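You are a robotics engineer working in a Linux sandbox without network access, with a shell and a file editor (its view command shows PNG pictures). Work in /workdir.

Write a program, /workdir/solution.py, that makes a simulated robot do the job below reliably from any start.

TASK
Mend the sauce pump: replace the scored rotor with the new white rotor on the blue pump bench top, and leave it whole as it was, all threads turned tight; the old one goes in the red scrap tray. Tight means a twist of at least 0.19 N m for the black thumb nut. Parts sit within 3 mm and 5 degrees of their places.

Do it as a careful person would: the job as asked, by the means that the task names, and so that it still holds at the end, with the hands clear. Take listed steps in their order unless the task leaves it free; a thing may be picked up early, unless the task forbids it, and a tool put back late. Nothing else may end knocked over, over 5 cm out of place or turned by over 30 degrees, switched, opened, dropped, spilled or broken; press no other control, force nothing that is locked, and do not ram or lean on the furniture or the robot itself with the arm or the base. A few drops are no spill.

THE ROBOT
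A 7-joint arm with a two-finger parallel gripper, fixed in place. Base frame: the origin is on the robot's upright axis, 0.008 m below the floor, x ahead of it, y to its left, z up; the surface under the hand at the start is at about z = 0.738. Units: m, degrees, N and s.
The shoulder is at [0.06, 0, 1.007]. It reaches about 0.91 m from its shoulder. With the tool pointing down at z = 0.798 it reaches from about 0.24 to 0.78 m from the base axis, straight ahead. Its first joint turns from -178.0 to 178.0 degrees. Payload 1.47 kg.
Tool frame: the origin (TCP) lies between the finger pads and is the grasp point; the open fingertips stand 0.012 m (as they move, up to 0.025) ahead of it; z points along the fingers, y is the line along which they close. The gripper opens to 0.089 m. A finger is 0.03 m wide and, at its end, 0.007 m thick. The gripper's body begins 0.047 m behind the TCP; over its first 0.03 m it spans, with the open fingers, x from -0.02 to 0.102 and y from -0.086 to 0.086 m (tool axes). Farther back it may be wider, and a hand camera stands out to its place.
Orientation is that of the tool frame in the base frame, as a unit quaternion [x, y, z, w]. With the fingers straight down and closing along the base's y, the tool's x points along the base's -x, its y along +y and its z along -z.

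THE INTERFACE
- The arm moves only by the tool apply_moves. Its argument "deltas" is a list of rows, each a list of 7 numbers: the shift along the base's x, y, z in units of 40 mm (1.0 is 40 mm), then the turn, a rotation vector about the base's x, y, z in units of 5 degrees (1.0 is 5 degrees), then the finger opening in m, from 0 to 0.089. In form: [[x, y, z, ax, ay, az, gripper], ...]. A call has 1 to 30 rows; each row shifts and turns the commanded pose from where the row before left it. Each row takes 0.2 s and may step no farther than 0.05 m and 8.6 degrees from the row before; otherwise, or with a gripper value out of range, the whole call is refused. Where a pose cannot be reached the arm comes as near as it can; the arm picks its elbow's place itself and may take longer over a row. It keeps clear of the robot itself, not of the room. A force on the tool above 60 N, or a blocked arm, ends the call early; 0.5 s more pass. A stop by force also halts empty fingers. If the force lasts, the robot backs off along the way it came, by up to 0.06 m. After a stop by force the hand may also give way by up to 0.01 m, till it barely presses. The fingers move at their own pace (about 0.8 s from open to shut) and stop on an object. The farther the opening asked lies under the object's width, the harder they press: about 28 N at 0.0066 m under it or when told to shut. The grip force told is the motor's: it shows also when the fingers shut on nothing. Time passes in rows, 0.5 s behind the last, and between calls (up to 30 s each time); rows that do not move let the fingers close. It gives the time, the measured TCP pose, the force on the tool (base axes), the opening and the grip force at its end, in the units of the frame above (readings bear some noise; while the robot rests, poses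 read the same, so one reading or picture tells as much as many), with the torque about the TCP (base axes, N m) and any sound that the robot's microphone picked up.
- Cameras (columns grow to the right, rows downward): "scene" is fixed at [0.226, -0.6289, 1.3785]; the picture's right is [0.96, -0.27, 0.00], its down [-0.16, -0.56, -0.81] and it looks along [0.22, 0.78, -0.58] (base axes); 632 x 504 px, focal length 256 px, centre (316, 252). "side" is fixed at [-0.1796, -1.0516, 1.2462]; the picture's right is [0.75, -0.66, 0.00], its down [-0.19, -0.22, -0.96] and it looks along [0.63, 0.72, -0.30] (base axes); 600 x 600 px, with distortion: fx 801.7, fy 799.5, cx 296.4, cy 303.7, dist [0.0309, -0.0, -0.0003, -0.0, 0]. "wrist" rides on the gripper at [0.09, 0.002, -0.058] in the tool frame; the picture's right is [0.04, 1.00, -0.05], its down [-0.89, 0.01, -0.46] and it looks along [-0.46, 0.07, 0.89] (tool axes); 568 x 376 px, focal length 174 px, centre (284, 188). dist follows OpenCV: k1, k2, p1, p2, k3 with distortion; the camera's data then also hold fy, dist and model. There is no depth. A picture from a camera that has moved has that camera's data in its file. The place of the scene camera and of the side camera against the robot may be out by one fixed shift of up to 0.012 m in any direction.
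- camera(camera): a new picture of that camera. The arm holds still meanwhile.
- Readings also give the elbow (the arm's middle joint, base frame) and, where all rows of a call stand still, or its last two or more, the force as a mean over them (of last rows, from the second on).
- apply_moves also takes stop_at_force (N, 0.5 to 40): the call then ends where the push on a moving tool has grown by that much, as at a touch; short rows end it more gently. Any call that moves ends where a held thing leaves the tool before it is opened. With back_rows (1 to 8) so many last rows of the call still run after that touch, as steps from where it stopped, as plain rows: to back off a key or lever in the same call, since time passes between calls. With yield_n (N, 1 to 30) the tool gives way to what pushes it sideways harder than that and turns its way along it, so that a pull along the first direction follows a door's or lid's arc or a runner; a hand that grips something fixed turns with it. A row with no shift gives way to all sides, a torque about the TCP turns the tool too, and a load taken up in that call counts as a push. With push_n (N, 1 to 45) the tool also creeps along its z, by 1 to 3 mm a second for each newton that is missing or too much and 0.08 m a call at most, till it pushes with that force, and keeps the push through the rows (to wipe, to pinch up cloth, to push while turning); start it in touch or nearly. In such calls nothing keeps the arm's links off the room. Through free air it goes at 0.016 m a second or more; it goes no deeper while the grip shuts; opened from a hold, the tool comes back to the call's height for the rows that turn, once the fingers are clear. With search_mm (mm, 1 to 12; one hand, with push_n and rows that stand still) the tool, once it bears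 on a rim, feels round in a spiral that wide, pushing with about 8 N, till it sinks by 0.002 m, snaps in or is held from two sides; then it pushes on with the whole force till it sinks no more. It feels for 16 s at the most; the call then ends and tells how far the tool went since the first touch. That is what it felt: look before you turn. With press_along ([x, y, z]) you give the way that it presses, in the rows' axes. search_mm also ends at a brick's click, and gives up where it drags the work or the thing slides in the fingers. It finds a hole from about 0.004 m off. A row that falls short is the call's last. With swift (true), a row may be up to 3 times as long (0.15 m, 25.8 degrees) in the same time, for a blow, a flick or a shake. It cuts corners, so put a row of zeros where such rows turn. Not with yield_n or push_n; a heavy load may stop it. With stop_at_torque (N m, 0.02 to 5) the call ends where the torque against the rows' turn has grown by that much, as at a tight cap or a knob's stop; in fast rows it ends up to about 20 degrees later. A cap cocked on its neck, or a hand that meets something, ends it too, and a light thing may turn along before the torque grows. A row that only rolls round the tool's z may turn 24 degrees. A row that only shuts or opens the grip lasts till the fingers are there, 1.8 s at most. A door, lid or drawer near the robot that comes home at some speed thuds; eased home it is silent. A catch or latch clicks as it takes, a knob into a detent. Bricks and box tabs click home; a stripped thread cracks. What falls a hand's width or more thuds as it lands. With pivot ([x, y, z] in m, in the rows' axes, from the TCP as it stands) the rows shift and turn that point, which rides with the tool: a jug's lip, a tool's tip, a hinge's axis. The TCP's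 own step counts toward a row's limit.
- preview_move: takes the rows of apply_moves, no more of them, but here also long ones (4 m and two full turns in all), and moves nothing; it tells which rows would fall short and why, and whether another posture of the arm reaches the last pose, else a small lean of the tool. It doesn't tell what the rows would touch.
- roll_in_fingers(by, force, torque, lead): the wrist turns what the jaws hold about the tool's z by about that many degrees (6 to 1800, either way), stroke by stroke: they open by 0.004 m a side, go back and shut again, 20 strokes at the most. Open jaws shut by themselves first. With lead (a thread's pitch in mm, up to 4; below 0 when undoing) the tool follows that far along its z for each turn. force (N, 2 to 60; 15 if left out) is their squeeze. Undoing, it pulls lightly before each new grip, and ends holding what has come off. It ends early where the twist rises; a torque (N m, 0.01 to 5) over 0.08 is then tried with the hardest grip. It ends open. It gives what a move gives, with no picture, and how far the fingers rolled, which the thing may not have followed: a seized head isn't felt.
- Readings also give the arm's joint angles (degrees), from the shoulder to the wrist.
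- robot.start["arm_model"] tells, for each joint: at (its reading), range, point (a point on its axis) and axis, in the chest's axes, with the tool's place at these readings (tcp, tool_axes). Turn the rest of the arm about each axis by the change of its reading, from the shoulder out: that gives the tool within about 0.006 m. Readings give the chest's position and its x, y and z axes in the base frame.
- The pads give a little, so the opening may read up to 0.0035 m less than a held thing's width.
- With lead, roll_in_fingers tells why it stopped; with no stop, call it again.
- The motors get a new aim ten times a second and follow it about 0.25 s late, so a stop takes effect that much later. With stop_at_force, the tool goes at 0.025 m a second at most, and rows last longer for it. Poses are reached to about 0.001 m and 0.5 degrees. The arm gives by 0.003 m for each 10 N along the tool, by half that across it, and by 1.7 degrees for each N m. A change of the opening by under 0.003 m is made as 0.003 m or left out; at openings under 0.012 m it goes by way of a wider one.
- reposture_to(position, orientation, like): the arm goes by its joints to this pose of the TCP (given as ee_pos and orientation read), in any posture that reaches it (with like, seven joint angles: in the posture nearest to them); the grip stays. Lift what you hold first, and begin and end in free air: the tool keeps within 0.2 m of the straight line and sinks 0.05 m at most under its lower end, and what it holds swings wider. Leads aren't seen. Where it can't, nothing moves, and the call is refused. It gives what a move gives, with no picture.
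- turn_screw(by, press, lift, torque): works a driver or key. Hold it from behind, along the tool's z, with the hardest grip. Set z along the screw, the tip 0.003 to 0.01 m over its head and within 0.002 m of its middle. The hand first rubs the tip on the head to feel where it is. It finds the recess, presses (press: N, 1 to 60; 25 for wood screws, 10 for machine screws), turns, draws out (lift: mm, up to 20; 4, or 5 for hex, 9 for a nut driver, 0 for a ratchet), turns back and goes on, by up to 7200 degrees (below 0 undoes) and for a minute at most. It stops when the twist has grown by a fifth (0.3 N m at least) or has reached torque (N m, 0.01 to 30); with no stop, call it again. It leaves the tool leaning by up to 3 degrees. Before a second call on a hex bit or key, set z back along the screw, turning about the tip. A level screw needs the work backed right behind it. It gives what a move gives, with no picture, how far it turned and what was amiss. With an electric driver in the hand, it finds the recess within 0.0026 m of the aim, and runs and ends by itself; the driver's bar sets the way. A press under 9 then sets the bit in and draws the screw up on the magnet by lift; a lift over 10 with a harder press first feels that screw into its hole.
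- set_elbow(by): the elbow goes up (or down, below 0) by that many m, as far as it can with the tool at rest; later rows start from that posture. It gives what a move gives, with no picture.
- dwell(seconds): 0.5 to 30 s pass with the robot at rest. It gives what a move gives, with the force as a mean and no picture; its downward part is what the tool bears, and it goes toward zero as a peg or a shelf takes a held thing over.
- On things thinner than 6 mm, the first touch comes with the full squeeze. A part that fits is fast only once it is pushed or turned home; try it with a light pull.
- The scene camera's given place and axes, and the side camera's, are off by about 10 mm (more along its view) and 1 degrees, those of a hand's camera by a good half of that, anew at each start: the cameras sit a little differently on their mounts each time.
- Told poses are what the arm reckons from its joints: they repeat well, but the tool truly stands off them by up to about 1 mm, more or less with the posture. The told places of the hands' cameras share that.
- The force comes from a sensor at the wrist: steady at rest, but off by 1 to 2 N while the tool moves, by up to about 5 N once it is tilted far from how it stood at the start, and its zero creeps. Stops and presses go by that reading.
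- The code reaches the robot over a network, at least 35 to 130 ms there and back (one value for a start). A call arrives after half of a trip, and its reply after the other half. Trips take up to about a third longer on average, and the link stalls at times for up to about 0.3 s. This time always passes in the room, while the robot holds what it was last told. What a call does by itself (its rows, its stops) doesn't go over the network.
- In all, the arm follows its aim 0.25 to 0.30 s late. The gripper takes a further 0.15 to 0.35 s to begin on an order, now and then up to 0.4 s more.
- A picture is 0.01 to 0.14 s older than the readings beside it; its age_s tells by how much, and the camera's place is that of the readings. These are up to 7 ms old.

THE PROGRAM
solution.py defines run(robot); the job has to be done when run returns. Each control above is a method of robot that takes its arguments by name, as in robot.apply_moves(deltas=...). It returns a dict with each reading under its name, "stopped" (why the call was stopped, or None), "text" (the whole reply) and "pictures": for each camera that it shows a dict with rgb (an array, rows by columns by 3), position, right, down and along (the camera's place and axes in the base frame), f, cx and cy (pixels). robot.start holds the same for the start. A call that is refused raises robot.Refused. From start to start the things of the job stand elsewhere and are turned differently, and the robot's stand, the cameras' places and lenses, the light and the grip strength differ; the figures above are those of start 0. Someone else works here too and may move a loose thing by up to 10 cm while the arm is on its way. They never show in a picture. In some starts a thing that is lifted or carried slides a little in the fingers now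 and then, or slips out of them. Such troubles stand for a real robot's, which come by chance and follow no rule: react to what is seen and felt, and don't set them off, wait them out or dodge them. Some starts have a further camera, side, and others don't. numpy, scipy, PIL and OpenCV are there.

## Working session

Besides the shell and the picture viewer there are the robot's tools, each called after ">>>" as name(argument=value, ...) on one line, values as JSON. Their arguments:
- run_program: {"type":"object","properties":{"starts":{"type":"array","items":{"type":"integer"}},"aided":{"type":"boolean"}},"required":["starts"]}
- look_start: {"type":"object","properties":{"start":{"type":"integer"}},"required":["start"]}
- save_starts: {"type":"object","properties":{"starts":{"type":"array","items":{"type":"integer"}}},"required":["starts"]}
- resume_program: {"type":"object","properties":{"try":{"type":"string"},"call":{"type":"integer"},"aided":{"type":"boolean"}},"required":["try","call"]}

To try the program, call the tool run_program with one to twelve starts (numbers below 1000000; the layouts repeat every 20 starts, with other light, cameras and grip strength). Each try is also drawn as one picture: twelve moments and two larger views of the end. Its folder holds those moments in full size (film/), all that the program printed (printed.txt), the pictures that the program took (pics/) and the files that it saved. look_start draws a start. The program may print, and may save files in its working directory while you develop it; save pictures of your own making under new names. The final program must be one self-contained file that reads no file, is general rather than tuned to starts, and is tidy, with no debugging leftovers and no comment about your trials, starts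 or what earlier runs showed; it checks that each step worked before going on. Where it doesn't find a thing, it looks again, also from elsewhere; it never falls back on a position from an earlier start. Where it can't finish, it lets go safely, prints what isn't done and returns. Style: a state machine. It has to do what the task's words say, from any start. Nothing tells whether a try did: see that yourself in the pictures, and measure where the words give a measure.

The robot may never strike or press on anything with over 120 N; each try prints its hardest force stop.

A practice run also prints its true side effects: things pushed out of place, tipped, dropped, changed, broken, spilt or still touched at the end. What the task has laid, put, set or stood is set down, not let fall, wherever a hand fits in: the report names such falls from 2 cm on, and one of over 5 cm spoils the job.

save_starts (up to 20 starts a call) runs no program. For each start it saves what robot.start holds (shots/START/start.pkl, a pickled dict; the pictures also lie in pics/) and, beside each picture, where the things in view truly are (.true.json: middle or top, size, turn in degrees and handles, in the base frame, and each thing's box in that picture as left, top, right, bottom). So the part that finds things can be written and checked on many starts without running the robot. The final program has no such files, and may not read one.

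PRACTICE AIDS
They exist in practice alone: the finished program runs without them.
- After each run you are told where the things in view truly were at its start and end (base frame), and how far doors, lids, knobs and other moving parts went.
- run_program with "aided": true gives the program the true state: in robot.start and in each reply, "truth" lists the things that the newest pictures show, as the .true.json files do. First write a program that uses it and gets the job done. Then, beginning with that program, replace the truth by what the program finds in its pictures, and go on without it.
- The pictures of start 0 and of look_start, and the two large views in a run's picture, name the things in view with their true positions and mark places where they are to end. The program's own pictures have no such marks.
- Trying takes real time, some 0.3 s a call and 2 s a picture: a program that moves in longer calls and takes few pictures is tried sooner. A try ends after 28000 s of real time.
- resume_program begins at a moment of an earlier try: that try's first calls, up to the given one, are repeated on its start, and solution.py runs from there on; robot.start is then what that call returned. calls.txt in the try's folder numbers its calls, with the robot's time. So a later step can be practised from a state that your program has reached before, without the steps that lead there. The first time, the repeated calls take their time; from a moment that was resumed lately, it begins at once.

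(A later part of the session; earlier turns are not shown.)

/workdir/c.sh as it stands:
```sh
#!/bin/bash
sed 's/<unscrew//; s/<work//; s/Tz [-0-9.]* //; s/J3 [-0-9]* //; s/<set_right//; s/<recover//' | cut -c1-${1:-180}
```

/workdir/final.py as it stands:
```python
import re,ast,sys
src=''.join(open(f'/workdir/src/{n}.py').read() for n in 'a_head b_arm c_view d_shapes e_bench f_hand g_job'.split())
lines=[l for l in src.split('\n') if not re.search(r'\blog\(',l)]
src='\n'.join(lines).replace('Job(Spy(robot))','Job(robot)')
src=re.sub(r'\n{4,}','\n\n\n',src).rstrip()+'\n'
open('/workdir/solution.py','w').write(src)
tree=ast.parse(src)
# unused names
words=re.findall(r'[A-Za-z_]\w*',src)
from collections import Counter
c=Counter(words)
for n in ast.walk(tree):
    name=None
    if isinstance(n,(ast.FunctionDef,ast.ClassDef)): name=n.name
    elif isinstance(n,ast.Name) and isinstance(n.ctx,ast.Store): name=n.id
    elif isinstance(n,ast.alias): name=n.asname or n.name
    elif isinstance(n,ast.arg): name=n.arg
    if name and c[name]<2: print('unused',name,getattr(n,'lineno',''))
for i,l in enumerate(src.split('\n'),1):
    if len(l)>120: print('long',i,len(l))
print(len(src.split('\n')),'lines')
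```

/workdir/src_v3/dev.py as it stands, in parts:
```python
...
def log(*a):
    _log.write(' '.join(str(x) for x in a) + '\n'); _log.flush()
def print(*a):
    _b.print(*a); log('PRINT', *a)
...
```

View /workdir/v/a.png

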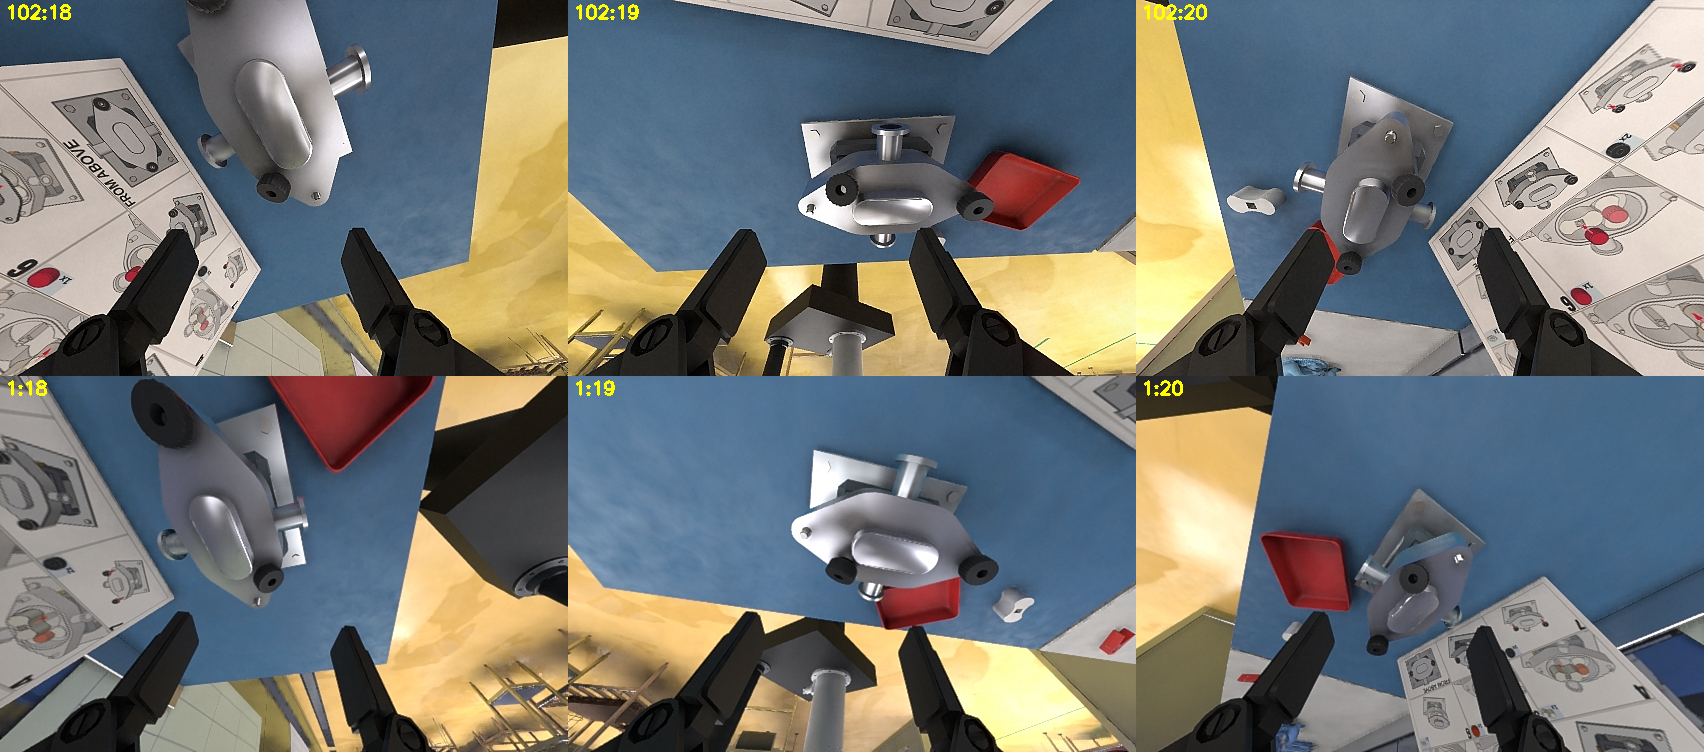

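```bash
cd /workdir && grep -h "^DROP" runs/*/log.txt | grep "thumb nut" | sed 's/.*part/part/' | cut -c1-60 | awk '{printf "%s; ", $0} END {print ""}' | sed 's/pic [0-9]*//g; s/  */ /g'; sed -n 109,128p runs/025_start4/log.txt | ./c.sh 170; for s in 3 5; do grep -E "HUNT|STRAY|WAY|PRINT" runs/025_start$s/log.txt | cut -c1-120; done
```

```text
part [-313. 45. 9.] tilt 0 ; part [ 1909. -1790. -715.] tilt 90 ; part [-84. 0. 118.] tilt 0 ; part [115. -34. 10.] tilt 6 ; part [-60. -11. 110.] tilt 180 ; part [129. -42. 9.] tilt 180 ; part [-82. -39. 17.] tilt 3 ; part [ 84. 1. 118.] tilt 0 ; part [-84. 1. 118.] tilt 0 ; part [ 83. 0. 118.] tilt 0 ; part [-27. -83. 15.] tilt 90 ; part [ 104. -130. 10.] tilt 0 ; part [-1138. -194. -715.] tilt 90 ; part [128. 20. 9.] tilt 0 ; DROP black thumb nut out UNSEEN; DROP black thumb nut out UNSEEN; part [-173. -109. 15.] tilt 90 ; part [ 62. -242. 9.] tilt 180 ; part [-83. -0. 118.] tilt 0 ; DROP black thumb nut back UNSEEN; part [-505. 413. 16.] tilt 90 ; part [ 113. -114. 10.] tilt 0 ; part [-264. 51. 9.] tilt 180 ; DROP black thumb nut back UNSEEN; 
WAY (60, 0) 3036 [0. 0. 0.]
#95 t175 go<travel<reach_round<retrieve [176.3 670.9 893.5] F [0.5 0.2 0. ] op 55.9/0 yaw -120.3 lean 0.3 J7 26  
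#96 t176 go<reach_round<retrieve [177.  671.3 908.5] F [ 0.4 -0.1 -0.1] op 55.9/0 yaw -120.3 lean 0.0 J7 26  
#97 t176 go<reach_round<retrieve [176.5 671.1 899.2] F [0.6 0.2 0. ] op 55.9/0 yaw -120.3 lean 0.1 J7 26  
#98 t179 shift<reach_round<retrieve [176.6 671.9 854.2] F [0.6 0.3 0.1] op 55.9/0 yaw -120.3 lean 0.0 J7 27 {'stop_at_force': 5} 
#99 t181 jaws<close_on<retrieve [187.8 669.1 855.5] F [ 7.  -3.1  1.6] op 29.5/28 yaw -120.3 lean 0.9 J7 26  
#100 t182 shift<draw_out<retrieve [187.7 668.9 856.2] F [ 1.3  0.6 -0.1] op 29.5/28 yaw -120.2 lean 1.0 J7 26 {'stop_at_force': 5} stopped in row 3: the force on the tool
PRINT Could not get over a failed step: the thumb nut is caught.
#101 PIC 21 look
DEV
STATE RECOVER
#102 t184 shift<let_go [187.3 668.6 886.1] F [ 0.7  0.4 -0.5] op 29.5/28 yaw -120.2 lean 0.9 J7 26 {'stop_at_force': 12} 
#103 t185 go<rise<travel<hover [186.6 668.4 893.2] F [ 0.4  0.3 -0.8] op 29.5/28 yaw -120.2 lean 0.1 J7 25  
#104 t188 go<travel<hover<park [-36.8 648.8 893.5] F [ 0.6  0.4 -0.3] op 29.5/28 yaw -94.9 lean 0.3 J7 22  
#105 t190 go<hover<park<park [-36.4 649.2 794.2] F [ 0.7  0.3 -0.5] op 29.5/27 yaw -94.9 lean 0.3 J7 24  
#106 PIC 22 look<see_hold<hover<park
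HOLD thumb nut [ 0.   -0.    0.79] 0.98
#107 t193 shift<lower<set_down<park [-35.9 649.3 754.6] F [ 0.3  0.3 -0.1] op 29.5/28 yaw -94.9 lean 0.3 J7 24 {'stop_at_force': 3.0} stopped in row 16: the force on the 
#108 t195 jaws<release<set_down<park [-35.9 649.3 754.6] F [ 0.4  0.2 -0.3] op 43.7/0 yaw -94.9 lean 0.3 J7 24  
#109 t197 go<rise<set_down<park [-36.9 648.7 894. ] F [ 0.6  0.5 -0.5] op 43.7/0 yaw -94.9 lean 0.3 J7 22  
PRINT PLACE -49 28
PRINT Could not take the thumb nuts off: placed.
HUNT True [ 0.4349 -0.4787  0.8496] 0.96 [(True, 0.97), (False, 0.56)]
STRAY True [-51.  32. 120.] 0.0
WAY (315, 0) 4637 [0. 0. 0.]
HUNT True [ 0.4354 -0.4792  0.8493] 0.94 [(True, 0.97), (False, 0.57)]
STRAY True [-51.  33. 120.] 0.0
WAY (135, 0) 4426 [0. 0. 0.]
HUNT True [ 0.4356 -0.4793  0.8494] 0.94 [(True, 0.99), (False, 0.57)]
STRAY True [-51.  33. 120.] 0.0
WAY (0, 0) 4425 [0. 0. 0.]
HUNT True [ 0.4981 -0.3682  0.7477] 1.0 [(True, 1.0), (False, 0.59)]
STRAY True [-177.   12.   18.] 8.537736462515939e-07
WAY (15, 0) 0 [0. 0. 0.]
PRINT The pump is mended.
PRINT PLACE -49 28
PRINT Could not take the thumb nuts off: placed.
HUNT True [ 0.4325 -0.542   0.8429] 0.96 [(True, 0.89)]
STRAY True [-49.  28. 119.] 0.0
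WAY (225, 0) 5046 [0. 0. 0.]
HUNT True [ 0.4326 -0.5421  0.8431] 0.93 [(True, 0.88)]
STRAY True [-49.  28. 119.] 0.0
WAY (45, 0) 5046 [0. 0. 0.]
HUNT True [ 0.4326 -0.5421  0.8427] 0.94 [(True, 0.9)]
STRAY True [-49.  28. 120.] 8.537736462515939e-07
WAY (180, 0) 6756 [0. 0. 0.]
HUNT True [ 0.5278 -0.4536  0.7416] 1.0 [(True, 0.99), (False, 0.6)]
STRAY True [-179.   26.   18.] 0.0
WAY (180, 0) 0 [0. 0. 0.]
PRINT The pump is mended.
```

```bash
cd /workdir && python - <<'EOF'
import glob,re
for f in sorted(glob.glob('runs/0*_start*/log.txt')):
    L=open(f).read().split('\n')
    for i,l in enumerate(L):
        if l.startswith('PRINT') and 'slipped' in l and not any('DROP' in x for x in L[max(0,i-5):i]):
            s=next((x for x in L[i:i+60] if x.startswith('STRAY')),'')
            print(f.split('/')[1],l[16:].replace('slipped out of the fingers','')[:70],'|',s[:36],'|',[x for x in L if x.startswith('PRINT')][-1][6:16])
EOF
```

```text
017_start54 pull the red caps off: the red cap . |  | Could not 
018_start57 take the cover off: the cover . |  | Could not 
019_start63 pull the red caps off: the red cap . |  | Not done: 
019_start65 take the thumb nuts off: the thumb nut . |  | The pump i
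019_start67 take the cover off: the cover . |  | Not done: 
019_start67 put the scored rotor in the scrap tray: the scored rotor . |  | Not done: 
019_start73 put the scored rotor in the scrap tray: the scored rotor . |  | Not done: 
020_start81 take the cover off: the cover . |  | The pump i
021_start73 take the thumb nuts off: the thumb nut . | STRAY True [-384. -121.   18.] 8.537 | Not done: 
022_start63 take the thumb nuts off: the white rotor . | STRAY True [-432.    9.   31.] 0.0 | The pump i
022_start63 take the thumb nuts off: the thumb nut . | STRAY True [  83. -171.   19.] 0.0 | The pump i
022_start75 take the thumb nuts off: the thumb nut . | STRAY True [-228.   94.   18.] 8.537 | Not done: 
022_start75 get over a failed step: the thumb nut . | STRAY False [-215.  -63.   31.] 0.0 | Not done: 
022_start75 get over a failed step: the thumb nut . | STRAY True [-210. -191.   18.] 0.0 | Not done: 
023_start95 get over a failed step: the thumb nut . | STRAY False [-250.  -24.   31.] 0.0 | The pump i
023_start95 put the cover back: the cover . | STRAY True [ -63. -160.   20.] 0.0 | The pump i
024_start108 put the cover back: the cover . | STRAY True [-211. -146.   20.] 0.0 | The pump i
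024_start99 press the red caps on: the red cap . | STRAY True [-167.   41.   15.] 0.0 | The pump i
```

```bash
cd /workdir && python final.py | grep -v "^unused \(survey\|unscrew\|lift_cover\|inspect\|pull_caps\|scrap_old\|fit_\|start_nuts\|tighten\|recover\)"; python -m py_compile solution.py && grep -nE "Spy|log\(|DEV|truth|open\(|savez|pickle|print\(" solution.py; grep -n "#" solution.py | cut -c1-150; sed -n '/def twist_home/,/# -- taking apart/p;/def insert/,/def shut_above/p;/def tighten_nuts/,$p' solution.py
```

```text
1615 lines
1547:                print(f"A thumb nut is tight at {twist:.2f} N m.")
1556:                print("A thumb nut has jammed short of the cover.")
1591:        print("Not done: " + "; ".join(step.value for step in left) + ".")
1607:                print(f"Could not {state.value}: {trouble}.")
1610:        print("The pump is mended.")
20:# ---------------------------------------------------------------- geometry
74:# ---------------------------------------------------------------- the arm
84:    REACH = 0.638  # from the shoulder to the wrist, a little short of stretched
85:    GIVE = 0.0003  # along the tool, for each newton
225:# ---------------------------------------------------------------- pictures
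326:# ---------------------------------------------------------------- the parts as the camera sees them
402:STUD, SHAFT = 0.084, 0.023  # from the middle of the pump to each stud and to each shaft
475:        for _ in range(4):  # lenses blur light, not grey levels: the edge lies where the light drops most
655:# ---------------------------------------------------------------- the bench
661:    width: float  # what the opening reads when it is held
662:    room: float  # the opening that leaves it free, in the pump
663:    above: float  # height of the TCP over its top when it is held
664:    draw: float = 0.03  # how far it has to be lifted to be free
665:    pull: float = 12.0  # and the most force that this may take
668:    seated: bool = False  # on its seat, shaft or stud
670:    astray: bool = False  # it is somewhere near its pose, in any stance
759:# ---------------------------------------------------------------- looking, picking up and setting down
762:CARRY = 0.168  # height of the TCP over the bench at which a held part clears the pump
763:PLAY = 0.012  # on the bench, the fingers open this much wider than in the pump
764:PITCHES = (0, -12, -24, 20, 40)  # of the hand as it takes a part, the best first
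765:TIPPING = 60  # the greatest pitch at which the arm stays clear of the bench
776:        self.held, self.hold = None, None  # the part in the fingers, and its pose in the tool frame
787:    # -- moving
816:    # -- looking
856:    # -- holding
907:    # -- setting down
948:    # -- picking up
1040:    # -- parts that have gone astray
1051:        if part.shape is COVER:  # the open pump has the cover's outline too, a little lower
1171:# ---------------------------------------------------------------- the job
1173:ROTOR_TOP, CAP_TOP, COVER_TOP, NUT_TOP = 0.096, 0.111, 0.1165, 0.1195  # over the bench
1174:PITCH, THREAD = 0.00125, 0.008  # a nut leaves its stud within this height over its seat
1175:STROKE = 120  # the wrist rolls between plus and minus this
1176:TIGHT = 0.19  # N m
1206:        self.troubles = (Trouble, robot.Refused, ValueError, cv2.error)  # the last two come of useless pictures
1210:        self.step = State.FIND_PUMP  # the step at hand, to which a recovery returns
1215:    # -- finding and measuring
1309:    # -- the thumb nuts on their studs
1359:    # -- taking apart
1436:    # -- putting together
1466:        part.upside_down = part.shape is CAP  # its two faces look alike
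1561:    # -- when a step fails
    def twist_home(self, nut, lift):
        """Turns the held nut on in small steps; gives the twist that it withstood in three of them."""
        arm, twists = self.arm, []
        if arm.wrist > 50:
            self.regrip(nut, 0, lift)
        while len(twists) < 10 and sum(twist > 2 * TIGHT for twist in twists) < 3:
            arm.send(arm.rolling(-6, step=3))
            twists.append(arm.reading["torque"][2])
        return sorted(twists)[-3]

    # -- taking apart
    def insert(self, pose, leeway):
        """Lowers the held part onto its seat and lets go; it feels for the way in if it stops too high."""
        part = self.held

        def is_down():
            return self.held_pose().top[2] < pose.top[2] + leeway

        self.lower(self.tool_for(pose)[0][2] - 0.004, force=4.0, step=0.003)
        for searches_left in (2, 1, 0):
            if not is_down():
                self.see_hold()
            if is_down():
                part.pose, part.astray = pose, True
                return self.release(part.room)
            if searches_left:
                self.arm.send(self.arm.still(3), push_n=8, search_mm=3)
        part.upside_down = part.shape is CAP  # its two faces look alike
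        raise Trouble(f"the {part.shape.name} does not go onto its seat")

    def shut_above(self, point):
    def tighten_nuts(self):
        arm = self.arm
        nut = next((nut for nut in self.nuts if not nut.tight), None)
        if nut is None:
            return State.CHECK
        lift = self.see_lift(nut, -STROKE)
        for _ in range(18):
            self.regrip(nut, -STROKE, lift)
            start, turn = arm.wrist, arm.wrist - STROKE
            rise = max(PITCH * turn / 360, -max(lift, 0))
            resisted = arm.send(arm.rolling(turn, rise, step=15), stop_at_torque=0.12)
            lift -= PITCH * (arm.wrist - start) / 360
            twist = self.twist_home(nut, lift) if resisted else 0.0
            if twist > 1.2 * TIGHT:
                print(f"A thumb nut is tight at {twist:.2f} N m.")
                nut.tight = True
                self.release(nut.room)
                return State.TIGHTEN_NUTS
        raise Trouble("a thumb nut does not get tight")

    def check(self):
        for nut in self.nuts:
            if self.see_lift(nut, 30) > 0.0015:
                print("A thumb nut has jammed short of the cover.")
                self.take_nut_off(nut)
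                return State.START_NUTS
        return State.DONE if self.is_scrapped() else State.SCRAP_OLD

    # -- when a step fails

    def let_go(self):
        """Gets the hand empty and clear; a free part goes on the bench, a fast one stays where it is."""
        arm, part = self.arm, self.held
        if part and not part.seated:
            if not arm.shift(0.03 * UP, step=0.004, stop_at_force=12):
                return self.park()
            part.pose, part.astray = self.held_pose(), True
        if part:
            self.release(part.room)
        if arm.aim[2] < self.bench + CARRY - 0.002:
            arm.shift(0.03 * UP, step=0.004, stop_at_force=20)
        self.rise()

    def recover(self):
        self.let_go()
        for part in self.parts:
            if part.seated or (part is self.old and part.astray and self.is_scrapped()):
                part.astray = False
            self.set_right(part)
        return self.step

    def give_up(self):
        for _ in range(3):
            with suppress(*self.troubles):
                self.let_go()
                break
        steps = list(State)
        left = steps[steps.index(self.step):steps.index(State.RECOVER)]
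        print("Not done: " + "; ".join(step.value for step in left) + ".")

    def work(self):
        state, visits, failures = self.step, Counter(), Counter()
        while state is not State.DONE:
            visits[state] += 1
            if state is not State.RECOVER:
                self.step = state
            if visits[state] > 20 or failures[self.step] > 5:
                return self.give_up()
            try:
                if state is not State.RECOVER:
                    self.rise()
                    self.arm.lift_elbow()
                state = getattr(self, state.name.lower())()
            except self.troubles as trouble:
                print(f"Could not {state.value}: {trouble}.")
                failures[self.step] += 1
                state = State.RECOVER
        print("The pump is mended.")


def run(robot):
    Job(robot).work()
```

```bash
cd /workdir && cp solution.py final_v1.py
```

```text
(no output)
```

>>> run_program(starts=[200,201,202,203,204,205,206,207,208,209,210,211])

```text
start 200: the program ran to its end; ended at 833 s after 429 calls; force stops 0; side effects: none; picture: runs/026_start200/film.png
truly, at the start (base frame, m): white rotor middle [0.569, -0.164, 0.753], turned 20.0 degrees; pump cover middle [0.691, -0.149, 0.845], turned -93.0 degrees; black thumb nut middle [0.696, -0.065, 0.849], turned 20.0 degrees; black thumb nut middle [0.687, -0.233, 0.849], turned 127.0 degrees; scrap tray top [0.564, -0.389, 0.742], turned 124.0 degrees; red scrap tray middle [0.564, -0.389, 0.753], turned 124.0 degrees
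truly, at the end (base frame, m): white rotor middle [0.69, -0.172, 0.819], turned 87.0 degrees; pump cover middle [0.692, -0.149, 0.845], turned -93.0 degrees; black thumb nut middle [0.696, -0.065, 0.848], turned 4.0 degrees; black thumb nut middle [0.687, -0.233, 0.848], turned 111.0 degrees; scored rotor middle [0.564, -0.389, 0.757], turned -56.0 degrees; scrap tray top [0.564, -0.389, 0.742], turned 124.0 degrees; red scrap tray middle [0.564, -0.389, 0.753], turned 124.0 degrees
A thumb nut is tight at 0.44 N m.
A thumb nut is tight at 0.39 N m.
The pump is mended.

start 201: the program ran to its end; ended at 905 s after 495 calls; force stops 0; side effects: none; picture: runs/026_start201/film.png
truly, at the start (base frame, m): white rotor middle [0.564, 0.101, 0.752], turned -119.0 degrees; pump cover middle [0.404, 0.383, 0.844], turned -41.0 degrees; black thumb nut middle [0.341, 0.439, 0.847], turned -41.0 degrees; black thumb nut middle [0.467, 0.327, 0.848], turned 117.0 degrees; scrap tray top [0.4, 0.208, 0.741], turned -12.0 degrees
truly, at the end (base frame, m): white rotor middle [0.421, 0.368, 0.818], turned 139.0 degrees; pump cover middle [0.404, 0.383, 0.844], turned -41.0 degrees; black thumb nut middle [0.341, 0.439, 0.847], turned -56.0 degrees; black thumb nut middle [0.467, 0.327, 0.847], turned 92.0 degrees; scored rotor middle [0.4, 0.208, 0.756], turned 168.0 degrees; scrap tray top [0.401, 0.209, 0.741], turned -12.0 degrees; red scrap tray middle [0.401, 0.209, 0.752], turned -12.0 degrees
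Could not put the scored rotor in the scrap tray: the scored rotor slipped out of the fingers.
A thumb nut is tight at 0.40 N m.
A thumb nut is tight at 0.46 N m.
The pump is mended.

start 202: the program ran to its end; ended at 1057 s after 556 calls; force stops 0; side effects: none; picture: runs/026_start202/film.png
truly, at the start (base frame, m): white rotor middle [0.537, 0.145, 0.739], turned 57.0 degrees; pump cover middle [0.586, 0.349, 0.83], turned -49.0 degrees; black thumb nut middle [0.531, 0.412, 0.834], turned -49.0 degrees; black thumb nut middle [0.641, 0.285, 0.834], turned -49.0 degrees; scrap tray top [0.69, 0.145, 0.728], turned 111.0 degrees
truly, at the end (base frame, m): white rotor middle [0.602, 0.331, 0.805], turned -49.0 degrees; pump cover middle [0.587, 0.349, 0.83], turned -49.0 degrees; black thumb nut middle [0.531, 0.412, 0.834], turned 175.0 degrees; black thumb nut middle [0.641, 0.285, 0.834], turned -69.0 degrees; scored rotor middle [0.689, 0.146, 0.743], turned -69.0 degrees; scrap tray top [0.69, 0.145, 0.728], turned 111.0 degrees; red scrap tray middle [0.69, 0.145, 0.739], turned 111.0 degrees
Could not press the red caps on: the red cap slipped out of the fingers.
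Could not press the red caps on: the red cap does not go onto its seat.
Could not put the cover back: the cover slipped out of the fingers.
A thumb nut is tight at 0.40 N m.
A thumb nut is tight at 0.44 N m.
The pump is mended.

start 203: the program ran to its end; ended at 832 s after 442 calls; force stops 0; side effects: none; picture: runs/026_start203/film.png
truly, at the start (base frame, m): white rotor middle [0.059, -0.726, 0.746], turned 52.0 degrees; pump cover middle [0.379, -0.499, 0.837], turned -129.0 degrees; black thumb nut middle [0.431, -0.433, 0.841], turned -129.0 degrees; black thumb nut middle [0.326, -0.564, 0.843], turned -152.0 degrees; scrap tray top [0.25, -0.62, 0.735], turned -30.0 degrees
truly, at the end (base frame, m): white rotor middle [0.364, -0.517, 0.812], turned 51.0 degrees; pump cover middle [0.379, -0.499, 0.837], turned -129.0 degrees; black thumb nut middle [0.431, -0.433, 0.841], turned -150.0 degrees; black thumb nut middle [0.326, -0.564, 0.841], turned 54.0 degrees; scored rotor middle [0.227, -0.617, 0.75], turned -30.0 degrees; scrap tray top [0.25, -0.62, 0.735], turned -30.0 degrees; red scrap tray middle [0.25, -0.62, 0.746], turned -30.0 degrees; leaflet middle [0.624, -0.628, 0.863], turned -112.0 degrees
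A thumb nut is tight at 0.46 N m.
A thumb nut is tight at 0.40 N m.
The pump is mended.

start 204: the program ran to its end; ended at 807 s after 426 calls; force stops 0; side effects: none; picture: runs/026_start204/film.png
truly, at the start (base frame, m): white rotor middle [0.335, 0.571, 0.741], turned 101.0 degrees; pump cover middle [0.153, 0.636, 0.833], turned -5.0 degrees; black thumb nut middle [0.07, 0.643, 0.836], turned -5.0 degrees; black thumb nut middle [0.237, 0.629, 0.839], turned -24.0 degrees; scrap tray top [0.493, 0.528, 0.73], turned 3.0 degrees
truly, at the end (base frame, m): white rotor middle [0.176, 0.634, 0.807], turned -5.0 degrees; pump cover middle [0.153, 0.637, 0.833], turned -5.0 degrees; black thumb nut middle [0.07, 0.643, 0.836], turned -40.0 degrees; black thumb nut middle [0.237, 0.629, 0.836], turned 5.0 degrees; scored rotor middle [0.494, 0.527, 0.745], turned 3.0 degrees; scrap tray top [0.493, 0.528, 0.73], turned 3.0 degrees; red scrap tray middle [0.493, 0.528, 0.741], turned 3.0 degrees; red peg middle [0.775, 0.432, 0.735], turned 16.0 degrees
A thumb nut is tight at 0.52 N m.
A thumb nut is tight at 0.61 N m.
The pump is mended.

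start 205: the program ran to its end; ended at 835 s after 446 calls; force stops 0; side effects: none; picture: runs/026_start205/film.png
truly, at the start (base frame, m): white rotor middle [0.093, -0.75, 0.74], turned 119.0 degrees; pump cover middle [0.378, -0.553, 0.831], turned -138.0 degrees; black thumb nut middle [0.44, -0.498, 0.837], turned 111.0 degrees; black thumb nut middle [0.315, -0.609, 0.835], turned -138.0 degrees; scrap tray top [0.151, -0.625, 0.729], turned 35.0 degrees
truly, at the end (base frame, m): white rotor middle [0.36, -0.569, 0.806], turned 42.0 degrees; pump cover middle [0.378, -0.554, 0.831], turned -138.0 degrees; black thumb nut middle [0.44, -0.498, 0.835], turned -26.0 degrees; black thumb nut middle [0.315, -0.609, 0.835], turned -162.0 degrees; scored rotor middle [0.151, -0.623, 0.744], turned -145.0 degrees; scrap tray top [0.151, -0.625, 0.729], turned 35.0 degrees; red scrap tray middle [0.151, -0.625, 0.74], turned 35.0 degrees; leaflet middle [0.453, -0.751, 0.857], turned -140.0 degrees
A thumb nut is tight at 0.42 N m.
A thumb nut is tight at 0.41 N m.
The pump is mended.

start 206: the program ran to its end; ended at 798 s after 434 calls; force stops 0; side effects: none; picture: runs/026_start206/film.png
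truly, at the start (base frame, m): white rotor middle [0.482, -0.002, 0.754], turned 141.0 degrees; pump cover middle [0.65, 0.061, 0.846], turned -89.0 degrees; black thumb nut middle [0.648, 0.145, 0.849], turned -89.0 degrees; black thumb nut middle [0.652, -0.023, 0.849], turned -89.0 degrees; scrap tray top [0.627, -0.162, 0.743], turned 137.0 degrees
truly, at the end (base frame, m): white rotor middle [0.651, 0.038, 0.82], turned -89.0 degrees; pump cover middle [0.651, 0.061, 0.846], turned -89.0 degrees; black thumb nut middle [0.648, 0.145, 0.849], turned 112.0 degrees; black thumb nut middle [0.652, -0.023, 0.849], turned -103.0 degrees; scored rotor middle [0.627, -0.162, 0.758], turned 137.0 degrees; scrap tray top [0.628, -0.162, 0.743], turned 137.0 degrees; red scrap tray middle [0.628, -0.162, 0.754], turned 137.0 degrees; leaflet middle [0.898, 0.027, 0.872], turned -87.0 degrees
A thumb nut is tight at 0.54 N m.
A thumb nut is tight at 0.43 N m.
The pump is mended.

start 207: the program ran to its end; ended at 764 s after 415 calls; force stops 0; side effects: none; picture: runs/026_start207/film.png
truly, at the start (base frame, m): white rotor middle [0.643, 0.121, 0.746], turned 99.0 degrees; pump cover middle [0.508, 0.387, 0.837], turned -39.0 degrees; black thumb nut middle [0.443, 0.44, 0.843], turned 162.0 degrees; black thumb nut middle [0.573, 0.334, 0.841], turned -39.0 degrees; scrap tray top [0.523, 0.199, 0.735], turned 180.0 degrees
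truly, at the end (base frame, m): white rotor middle [0.526, 0.372, 0.812], turned -39.0 degrees; pump cover middle [0.509, 0.387, 0.837], turned -39.0 degrees; black thumb nut middle [0.443, 0.44, 0.841], turned 21.0 degrees; black thumb nut middle [0.573, 0.334, 0.841], turned -59.0 degrees; scored rotor middle [0.523, 0.199, 0.75], turned 0.0 degrees; scrap tray top [0.524, 0.199, 0.735], turned 180.0 degrees; red scrap tray middle [0.524, 0.199, 0.746], turned 180.0 degrees
A thumb nut is tight at 0.40 N m.
A thumb nut is tight at 0.47 N m.
The pump is mended.

start 208: the program ran to its end; ended at 848 s after 433 calls; force stops 0; side effects: none; picture: runs/026_start208/film.png
truly, at the start (base frame, m): white rotor middle [0.561, -0.435, 0.743], turned 73.0 degrees; pump cover middle [0.56, 0.007, 0.835], turned -89.0 degrees; black thumb nut middle [0.558, 0.091, 0.838], turned -89.0 degrees; black thumb nut middle [0.562, -0.077, 0.838], turned -89.0 degrees; scrap tray top [0.459, -0.207, 0.732], turned -27.0 degrees; red scrap tray middle [0.459, -0.207, 0.743], turned -27.0 degrees; red peg middle [0.491, -0.64, 0.737], turned -16.0 degrees
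truly, at the end (base frame, m): white rotor middle [0.561, -0.017, 0.809], turned 91.0 degrees; pump cover middle [0.56, 0.006, 0.835], turned -89.0 degrees; black thumb nut middle [0.558, 0.091, 0.838], turned 130.0 degrees; black thumb nut middle [0.562, -0.077, 0.838], turned 74.0 degrees; scored rotor middle [0.458, -0.207, 0.747], turned -27.0 degrees; scrap tray top [0.459, -0.207, 0.732], turned -27.0 degrees; red scrap tray middle [0.459, -0.207, 0.743], turned -27.0 degrees
A thumb nut is tight at 0.41 N m.
A thumb nut is tight at 0.39 N m.
The pump is mended.

start 209: the program ran to its end; ended at 860 s after 452 calls; force stops 0; side effects: none; picture: runs/026_start209/film.png
truly, at the start (base frame, m): white rotor middle [0.587, 0.156, 0.739], turned 35.0 degrees; pump cover middle [0.542, 0.301, 0.831], turned -51.0 degrees; black thumb nut middle [0.489, 0.366, 0.835], turned -150.0 degrees; black thumb nut middle [0.594, 0.235, 0.834], turned -51.0 degrees; scrap tray top [0.441, 0.204, 0.728], turned -57.0 degrees
truly, at the end (base frame, m): white rotor middle [0.556, 0.283, 0.805], turned -51.0 degrees; pump cover middle [0.542, 0.301, 0.831], turned -51.0 degrees; black thumb nut middle [0.489, 0.366, 0.834], turned -55.0 degrees; black thumb nut middle [0.594, 0.235, 0.834], turned -70.0 degrees; scored rotor middle [0.443, 0.181, 0.743], turned -57.0 degrees; scrap tray top [0.441, 0.204, 0.728], turned -57.0 degrees; red scrap tray middle [0.441, 0.204, 0.739], turned -57.0 degrees
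A thumb nut is tight at 0.40 N m.
A thumb nut is tight at 0.41 N m.
The pump is mended.

start 210: the program ran to its end; ended at 869 s after 463 calls; force stops 0; side effects: none; picture: runs/026_start210/film.png
truly, at the start (base frame, m): white rotor middle [0.301, -0.495, 0.738], turned -18.0 degrees; pump cover middle [0.456, -0.492, 0.829], turned -136.0 degrees; black thumb nut middle [0.517, -0.434, 0.833], turned -136.0 degrees; black thumb nut middle [0.396, -0.551, 0.833], turned -136.0 degrees; scrap tray top [0.169, -0.667, 0.727], turned 116.0 degrees; red scrap tray middle [0.169, -0.667, 0.738], turned 116.0 degrees
truly, at the end (base frame, m): white rotor middle [0.44, -0.509, 0.804], turned 44.0 degrees; pump cover middle [0.457, -0.493, 0.829], turned -136.0 degrees; black thumb nut middle [0.517, -0.434, 0.833], turned -152.0 degrees; black thumb nut middle [0.396, -0.551, 0.833], turned -154.0 degrees; scored rotor middle [0.169, -0.668, 0.742], turned -64.0 degrees; scrap tray top [0.169, -0.667, 0.727], turned 116.0 degrees; red scrap tray middle [0.169, -0.667, 0.738], turned 116.0 degrees
Could not take the cover off: the cover slipped out of the fingers.
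Could not put the cover back: the cover slipped out of the fingers.
A thumb nut is tight at 0.52 N m.
A thumb nut is tight at 0.44 N m.
The pump is mended.

start 211: the program ran to its end; ended at 893 s after 450 calls; force stops 0; side effects: none; picture: runs/026_start211/film.png
truly, at the start (base frame, m): white rotor middle [0.761, 0.094, 0.745], turned 81.0 degrees; pump cover middle [0.542, 0.382, 0.836], turned -50.0 degrees; black thumb nut middle [0.488, 0.447, 0.84], turned -50.0 degrees; black thumb nut middle [0.596, 0.318, 0.84], turned -50.0 degrees; scrap tray top [0.603, 0.186, 0.734], turned -133.0 degrees
truly, at the end (base frame, m): white rotor middle [0.557, 0.365, 0.811], turned -50.0 degrees; pump cover middle [0.543, 0.382, 0.836], turned -50.0 degrees; black thumb nut middle [0.488, 0.447, 0.84], turned 176.0 degrees; black thumb nut middle [0.596, 0.318, 0.84], turned 170.0 degrees; scored rotor middle [0.602, 0.186, 0.749], turned 47.0 degrees; scrap tray top [0.603, 0.186, 0.734], turned -133.0 degrees; red scrap tray middle [0.603, 0.186, 0.745], turned -133.0 degrees; leaflet middle [0.758, 0.453, 0.863], turned -38.0 degrees
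A thumb nut is tight at 0.39 N m.
A thumb nut is tight at 0.42 N m.
The pump is mended.
```

View /workdir/runs/026_start202/film.png

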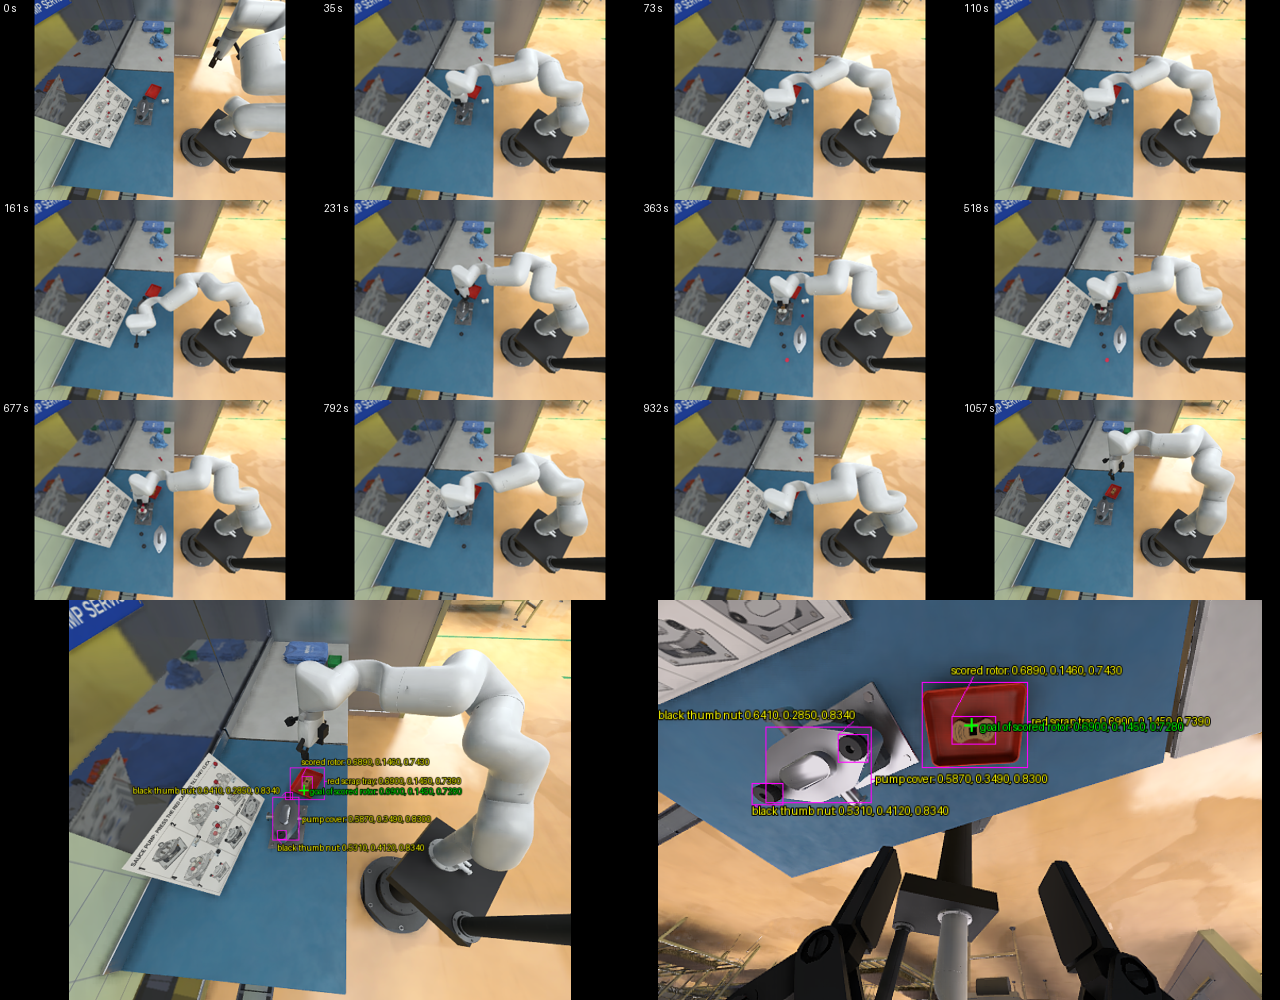

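>>> run_program(starts=[212,213,214,215,216,217,218,219,220,221,222,223])

```text
start 212: the program ran to its end; ended at 838 s after 438 calls; force stops 0; side effects: none; picture: runs/027_start212/film.png
truly, at the start (base frame, m): white rotor middle [0.246, 0.642, 0.751], turned 131.0 degrees; pump cover middle [0.077, 0.632, 0.842], turned 3.0 degrees; black thumb nut middle [-0.007, 0.627, 0.846], turned 3.0 degrees; black thumb nut middle [0.16, 0.636, 0.848], turned -132.0 degrees; scrap tray top [0.386, 0.567, 0.74], turned -139.0 degrees; red scrap tray middle [0.386, 0.567, 0.751], turned -139.0 degrees
truly, at the end (base frame, m): white rotor middle [0.1, 0.633, 0.817], turned -177.0 degrees; pump cover middle [0.076, 0.632, 0.842], turned 3.0 degrees; black thumb nut middle [-0.007, 0.627, 0.846], turned -18.0 degrees; black thumb nut middle [0.16, 0.636, 0.846], turned -95.0 degrees; scored rotor middle [0.386, 0.565, 0.755], turned 42.0 degrees; scrap tray top [0.386, 0.567, 0.74], turned -139.0 degrees; red scrap tray middle [0.386, 0.567, 0.751], turned -139.0 degrees
A thumb nut is tight at 0.42 N m.
A thumb nut is tight at 0.42 N m.
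The pump is mended.

start 213: the program ran to its end; ended at 795 s after 427 calls; force stops 0; side effects: none; picture: runs/027_start213/film.png
truly, at the start (base frame, m): white rotor middle [0.362, 0.353, 0.755], turned -45.0 degrees; pump cover middle [0.307, 0.578, 0.846], turned -43.0 degrees; black thumb nut middle [0.246, 0.635, 0.852], turned -175.0 degrees; black thumb nut middle [0.369, 0.521, 0.851], turned 40.0 degrees; scrap tray top [0.495, 0.42, 0.744], turned 80.0 degrees
truly, at the end (base frame, m): white rotor middle [0.324, 0.562, 0.821], turned -43.0 degrees; pump cover middle [0.307, 0.579, 0.846], turned -43.0 degrees; black thumb nut middle [0.246, 0.635, 0.85], turned 42.0 degrees; black thumb nut middle [0.369, 0.521, 0.85], turned 144.0 degrees; scored rotor middle [0.493, 0.42, 0.759], turned -100.0 degrees; scrap tray top [0.495, 0.42, 0.744], turned 80.0 degrees; red scrap tray middle [0.495, 0.42, 0.755], turned 80.0 degrees
A thumb nut is tight at 0.44 N m.
A thumb nut is tight at 0.41 N m.
The pump is mended.

start 214: the program ran to its end; ended at 1153 s after 587 calls; force stops 0; side effects: none; picture: runs/027_start214/film.png
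truly, at the start (base frame, m): white rotor middle [0.644, -0.312, 0.751], turned 51.0 degrees; pump cover middle [0.637, 0.03, 0.842], turned -83.0 degrees; black thumb nut middle [0.628, 0.114, 0.847], turned 128.0 degrees; black thumb nut middle [0.647, -0.053, 0.848], turned -39.0 degrees; scrap tray top [0.68, -0.176, 0.74], turned 20.0 degrees; red scrap tray middle [0.68, -0.176, 0.751], turned 20.0 degrees
truly, at the end (base frame, m): white rotor middle [0.64, 0.007, 0.817], turned 96.0 degrees; pump cover middle [0.637, 0.03, 0.842], turned -84.0 degrees; black thumb nut middle [0.628, 0.114, 0.846], turned 112.0 degrees; black thumb nut middle [0.647, -0.053, 0.846], turned -113.0 degrees; scored rotor middle [0.68, -0.177, 0.755], turned 20.0 degrees; scrap tray top [0.68, -0.176, 0.74], turned 20.0 degrees; red scrap tray middle [0.68, -0.176, 0.751], turned 20.0 degrees; leaflet middle [0.905, 0.098, 0.869], turned -77.0 degrees
Could not pull the red caps off: the red cap slipped out of the fingers.
Could not get over a failed step: the red cap is caught.
Could not get over a failed step: the red cap is caught.
Could not press the red caps on: the red cap does not go onto its seat.
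A thumb nut is tight at 0.38 N m.
A thumb nut is tight at 0.40 N m.
The pump is mended.

start 215: the program ran to its end; ended at 1251 s after 650 calls; force stops 0; side effects: none; picture: runs/027_start215/film.png
truly, at the start (base frame, m): white rotor middle [0.546, -0.304, 0.739], turned -174.0 degrees; pump cover middle [0.711, -0.083, 0.83], turned -92.0 degrees; black thumb nut middle [0.714, 0.001, 0.834], turned -92.0 degrees; black thumb nut middle [0.708, -0.167, 0.834], turned -92.0 degrees; scrap tray top [0.701, -0.299, 0.728], turned 73.0 degrees
truly, at the end (base frame, m): white rotor middle [0.71, -0.106, 0.805], turned 89.0 degrees; pump cover middle [0.711, -0.083, 0.83], turned -92.0 degrees; black thumb nut middle [0.714, 0.001, 0.834], turned 127.0 degrees; black thumb nut middle [0.708, -0.167, 0.834], turned 65.0 degrees; scored rotor middle [0.691, -0.296, 0.743], turned -107.0 degrees; scrap tray top [0.701, -0.299, 0.728], turned 73.0 degrees; red scrap tray middle [0.701, -0.299, 0.739], turned 73.0 degrees; leaflet middle [0.994, -0.183, 0.856], turned -79.0 degrees
Could not press the red caps on: the red cap slipped out of the fingers.
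Could not press the red caps on: the red cap does not go onto its seat.
Could not get over a failed step: the red cap slipped out of the fingers.
Could not press the red caps on: the red cap does not go onto its seat.
A thumb nut is tight at 0.45 N m.
A thumb nut is tight at 0.59 N m.
The pump is mended.

start 216: the program ran to its end; ended at 814 s after 427 calls; force stops 0; side effects: none; picture: runs/027_start216/film.png
truly, at the start (base frame, m): white rotor middle [0.22, -0.676, 0.744], turned -117.0 degrees; pump cover middle [0.495, -0.438, 0.835], turned -137.0 degrees; black thumb nut middle [0.557, -0.382, 0.84], turned -173.0 degrees; black thumb nut middle [0.433, -0.495, 0.839], turned -137.0 degrees; scrap tray top [0.35, -0.584, 0.733], turned -19.0 degrees
truly, at the end (base frame, m): white rotor middle [0.478, -0.454, 0.81], turned 43.0 degrees; pump cover middle [0.496, -0.439, 0.835], turned -137.0 degrees; black thumb nut middle [0.557, -0.382, 0.839], turned -71.0 degrees; black thumb nut middle [0.433, -0.495, 0.839], turned 26.0 degrees; scored rotor middle [0.35, -0.584, 0.748], turned 161.0 degrees; scrap tray top [0.35, -0.584, 0.733], turned -19.0 degrees; red scrap tray middle [0.35, -0.584, 0.744], turned -19.0 degrees; leaflet middle [0.595, -0.685, 0.862], turned -135.0 degrees
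A thumb nut is tight at 0.44 N m.
A thumb nut is tight at 0.44 N m.
The pump is mended.

start 217: the program ran to its end; ended at 777 s after 429 calls; force stops 0; side effects: none; picture: runs/027_start217/film.png
truly, at the start (base frame, m): white rotor middle [0.726, 0.135, 0.751], turned -141.0 degrees; pump cover middle [0.522, 0.449, 0.842], turned -50.0 degrees; black thumb nut middle [0.468, 0.514, 0.846], turned -50.0 degrees; black thumb nut middle [0.576, 0.385, 0.847], turned 117.0 degrees; scrap tray top [0.597, 0.267, 0.74], turned 68.0 degrees
truly, at the end (base frame, m): white rotor middle [0.537, 0.432, 0.817], turned -50.0 degrees; pump cover middle [0.523, 0.45, 0.842], turned -50.0 degrees; black thumb nut middle [0.468, 0.514, 0.846], turned -73.0 degrees; black thumb nut middle [0.576, 0.385, 0.846], turned 123.0 degrees; scored rotor middle [0.607, 0.263, 0.755], turned -112.0 degrees; scrap tray top [0.597, 0.267, 0.74], turned 68.0 degrees; red scrap tray middle [0.597, 0.267, 0.751], turned 68.0 degrees
A thumb nut is tight at 0.47 N m.
A thumb nut is tight at 0.46 N m.
The pump is mended.

start 218: the program ran to its end; ended at 791 s after 429 calls; force stops 0; side effects: none; picture: runs/027_start218/film.png
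truly, at the start (base frame, m): white rotor middle [0.688, 0.168, 0.745], turned 72.0 degrees; pump cover middle [0.509, 0.468, 0.836], turned -43.0 degrees; black thumb nut middle [0.448, 0.526, 0.84], turned 76.0 degrees; black thumb nut middle [0.57, 0.411, 0.841], turned -119.0 degrees; scrap tray top [0.7, 0.346, 0.734], turned -132.0 degrees
truly, at the end (base frame, m): white rotor middle [0.526, 0.452, 0.811], turned -43.0 degrees; pump cover middle [0.51, 0.468, 0.836], turned -43.0 degrees; black thumb nut middle [0.448, 0.526, 0.84], turned 54.0 degrees; black thumb nut middle [0.57, 0.411, 0.84], turned 162.0 degrees; scored rotor middle [0.679, 0.338, 0.749], turned 49.0 degrees; scrap tray top [0.7, 0.346, 0.734], turned -132.0 degrees; red scrap tray middle [0.7, 0.346, 0.745], turned -132.0 degrees; leaflet middle [0.689, 0.728, 0.862], turned -48.0 degrees
A thumb nut is tight at 0.54 N m.
A thumb nut is tight at 0.54 N m.
The pump is mended.

start 219: the program ran to its end; ended at 797 s after 433 calls; force stops 0; side effects: none; picture: runs/027_start219/film.png
truly, at the start (base frame, m): white rotor middle [0.558, 0.092, 0.752], turned -147.0 degrees; pump cover middle [0.493, 0.297, 0.843], turned -49.0 degrees; black thumb nut middle [0.438, 0.361, 0.847], turned -49.0 degrees; black thumb nut middle [0.547, 0.234, 0.847], turned -49.0 degrees; scrap tray top [0.7, 0.129, 0.741], turned -116.0 degrees
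truly, at the end (base frame, m): white rotor middle [0.508, 0.279, 0.818], turned 130.0 degrees; pump cover middle [0.493, 0.297, 0.843], turned -49.0 degrees; black thumb nut middle [0.438, 0.361, 0.847], turned 172.0 degrees; black thumb nut middle [0.547, 0.234, 0.847], turned -69.0 degrees; scored rotor middle [0.699, 0.128, 0.756], turned 64.0 degrees; scrap tray top [0.7, 0.129, 0.741], turned -116.0 degrees; red scrap tray middle [0.7, 0.129, 0.752], turned -116.0 degrees; leaflet middle [0.783, 0.458, 0.869], turned -49.0 degrees
A thumb nut is tight at 0.45 N m.
A thumb nut is tight at 0.48 N m.
The pump is mended.

start 220: the program ran to its end; ended at 822 s after 436 calls; force stops 0; side effects: none; picture: runs/027_start220/film.png
truly, at the start (base frame, m): white rotor middle [0.569, -0.164, 0.753], turned 20.0 degrees; pump cover middle [0.691, -0.149, 0.845], turned -93.0 degrees; black thumb nut middle [0.696, -0.065, 0.849], turned 20.0 degrees; black thumb nut middle [0.687, -0.233, 0.849], turned 127.0 degrees; scrap tray top [0.564, -0.389, 0.742], turned 124.0 degrees
truly, at the end (base frame, m): white rotor middle [0.69, -0.173, 0.819], turned 87.0 degrees; pump cover middle [0.691, -0.149, 0.845], turned -93.0 degrees; black thumb nut middle [0.696, -0.065, 0.848], turned 2.0 degrees; black thumb nut middle [0.687, -0.233, 0.848], turned 110.0 degrees; scored rotor middle [0.563, -0.389, 0.757], turned -56.0 degrees; scrap tray top [0.564, -0.389, 0.742], turned 124.0 degrees; red scrap tray middle [0.564, -0.389, 0.753], turned 124.0 degrees
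A thumb nut is tight at 0.42 N m.
A thumb nut is tight at 0.47 N m.
The pump is mended.

start 221: the program ran to its end; ended at 858 s after 463 calls; force stops 0; side effects: none; picture: runs/027_start221/film.png
truly, at the start (base frame, m): white rotor middle [0.564, 0.101, 0.752], turned -119.0 degrees; pump cover middle [0.404, 0.383, 0.844], turned -41.0 degrees; black thumb nut middle [0.341, 0.439, 0.847], turned -41.0 degrees; black thumb nut middle [0.467, 0.327, 0.848], turned 117.0 degrees; scrap tray top [0.4, 0.208, 0.741], turned -12.0 degrees; red scrap tray middle [0.4, 0.208, 0.752], turned -12.0 degrees
truly, at the end (base frame, m): white rotor middle [0.421, 0.368, 0.818], turned 139.0 degrees; pump cover middle [0.404, 0.383, 0.844], turned -42.0 degrees; black thumb nut middle [0.341, 0.439, 0.847], turned -64.0 degrees; black thumb nut middle [0.467, 0.327, 0.847], turned 95.0 degrees; scored rotor middle [0.401, 0.207, 0.756], turned -12.0 degrees; scrap tray top [0.4, 0.208, 0.741], turned -12.0 degrees; red scrap tray middle [0.4, 0.208, 0.752], turned -12.0 degrees
A thumb nut is tight at 0.42 N m.
A thumb nut is tight at 0.41 N m.
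The pump is mended.

start 222: the program ran to its end; ended at 825 s after 448 calls; force stops 0; side effects: none; picture: runs/027_start222/film.png
truly, at the start (base frame, m): white rotor middle [0.537, 0.145, 0.739], turned 57.0 degrees; pump cover middle [0.586, 0.349, 0.83], turned -49.0 degrees; black thumb nut middle [0.531, 0.412, 0.834], turned -49.0 degrees; black thumb nut middle [0.641, 0.285, 0.834], turned -49.0 degrees; scrap tray top [0.69, 0.145, 0.728], turned 111.0 degrees
truly, at the end (base frame, m): white rotor middle [0.602, 0.331, 0.805], turned -49.0 degrees; pump cover middle [0.587, 0.349, 0.83], turned -49.0 degrees; black thumb nut middle [0.531, 0.412, 0.834], turned 174.0 degrees; black thumb nut middle [0.641, 0.285, 0.834], turned -81.0 degrees; scored rotor middle [0.69, 0.146, 0.743], turned -69.0 degrees; scrap tray top [0.69, 0.145, 0.728], turned 111.0 degrees; red scrap tray middle [0.69, 0.145, 0.739], turned 111.0 degrees
Could not put the scored rotor in the scrap tray: the fingers met something on the way to the scored rotor.
A thumb nut is tight at 0.41 N m.
A thumb nut is tight at 0.41 N m.
The pump is mended.

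start 223: the program ran to its end; ended at 841 s after 452 calls; force stops 0; side effects: none; picture: runs/027_start223/film.png
truly, at the start (base frame, m): white rotor middle [0.059, -0.726, 0.746], turned 52.0 degrees; pump cover middle [0.379, -0.499, 0.837], turned -129.0 degrees; black thumb nut middle [0.431, -0.433, 0.841], turned -129.0 degrees; black thumb nut middle [0.326, -0.564, 0.843], turned -152.0 degrees; scrap tray top [0.25, -0.62, 0.735], turned -30.0 degrees; red scrap tray middle [0.25, -0.62, 0.746], turned -30.0 degrees
truly, at the end (base frame, m): white rotor middle [0.364, -0.516, 0.812], turned 52.0 degrees; pump cover middle [0.379, -0.499, 0.837], turned -129.0 degrees; black thumb nut middle [0.431, -0.433, 0.841], turned -168.0 degrees; black thumb nut middle [0.326, -0.564, 0.841], turned 59.0 degrees; scored rotor middle [0.231, -0.611, 0.75], turned -30.0 degrees; scrap tray top [0.25, -0.62, 0.735], turned -30.0 degrees; red scrap tray middle [0.25, -0.62, 0.746], turned -30.0 degrees; leaflet middle [0.624, -0.628, 0.863], turned -112.0 degrees
A thumb nut is tight at 0.55 N m.
A thumb nut is tight at 0.66 N m.
The pump is mended.
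```

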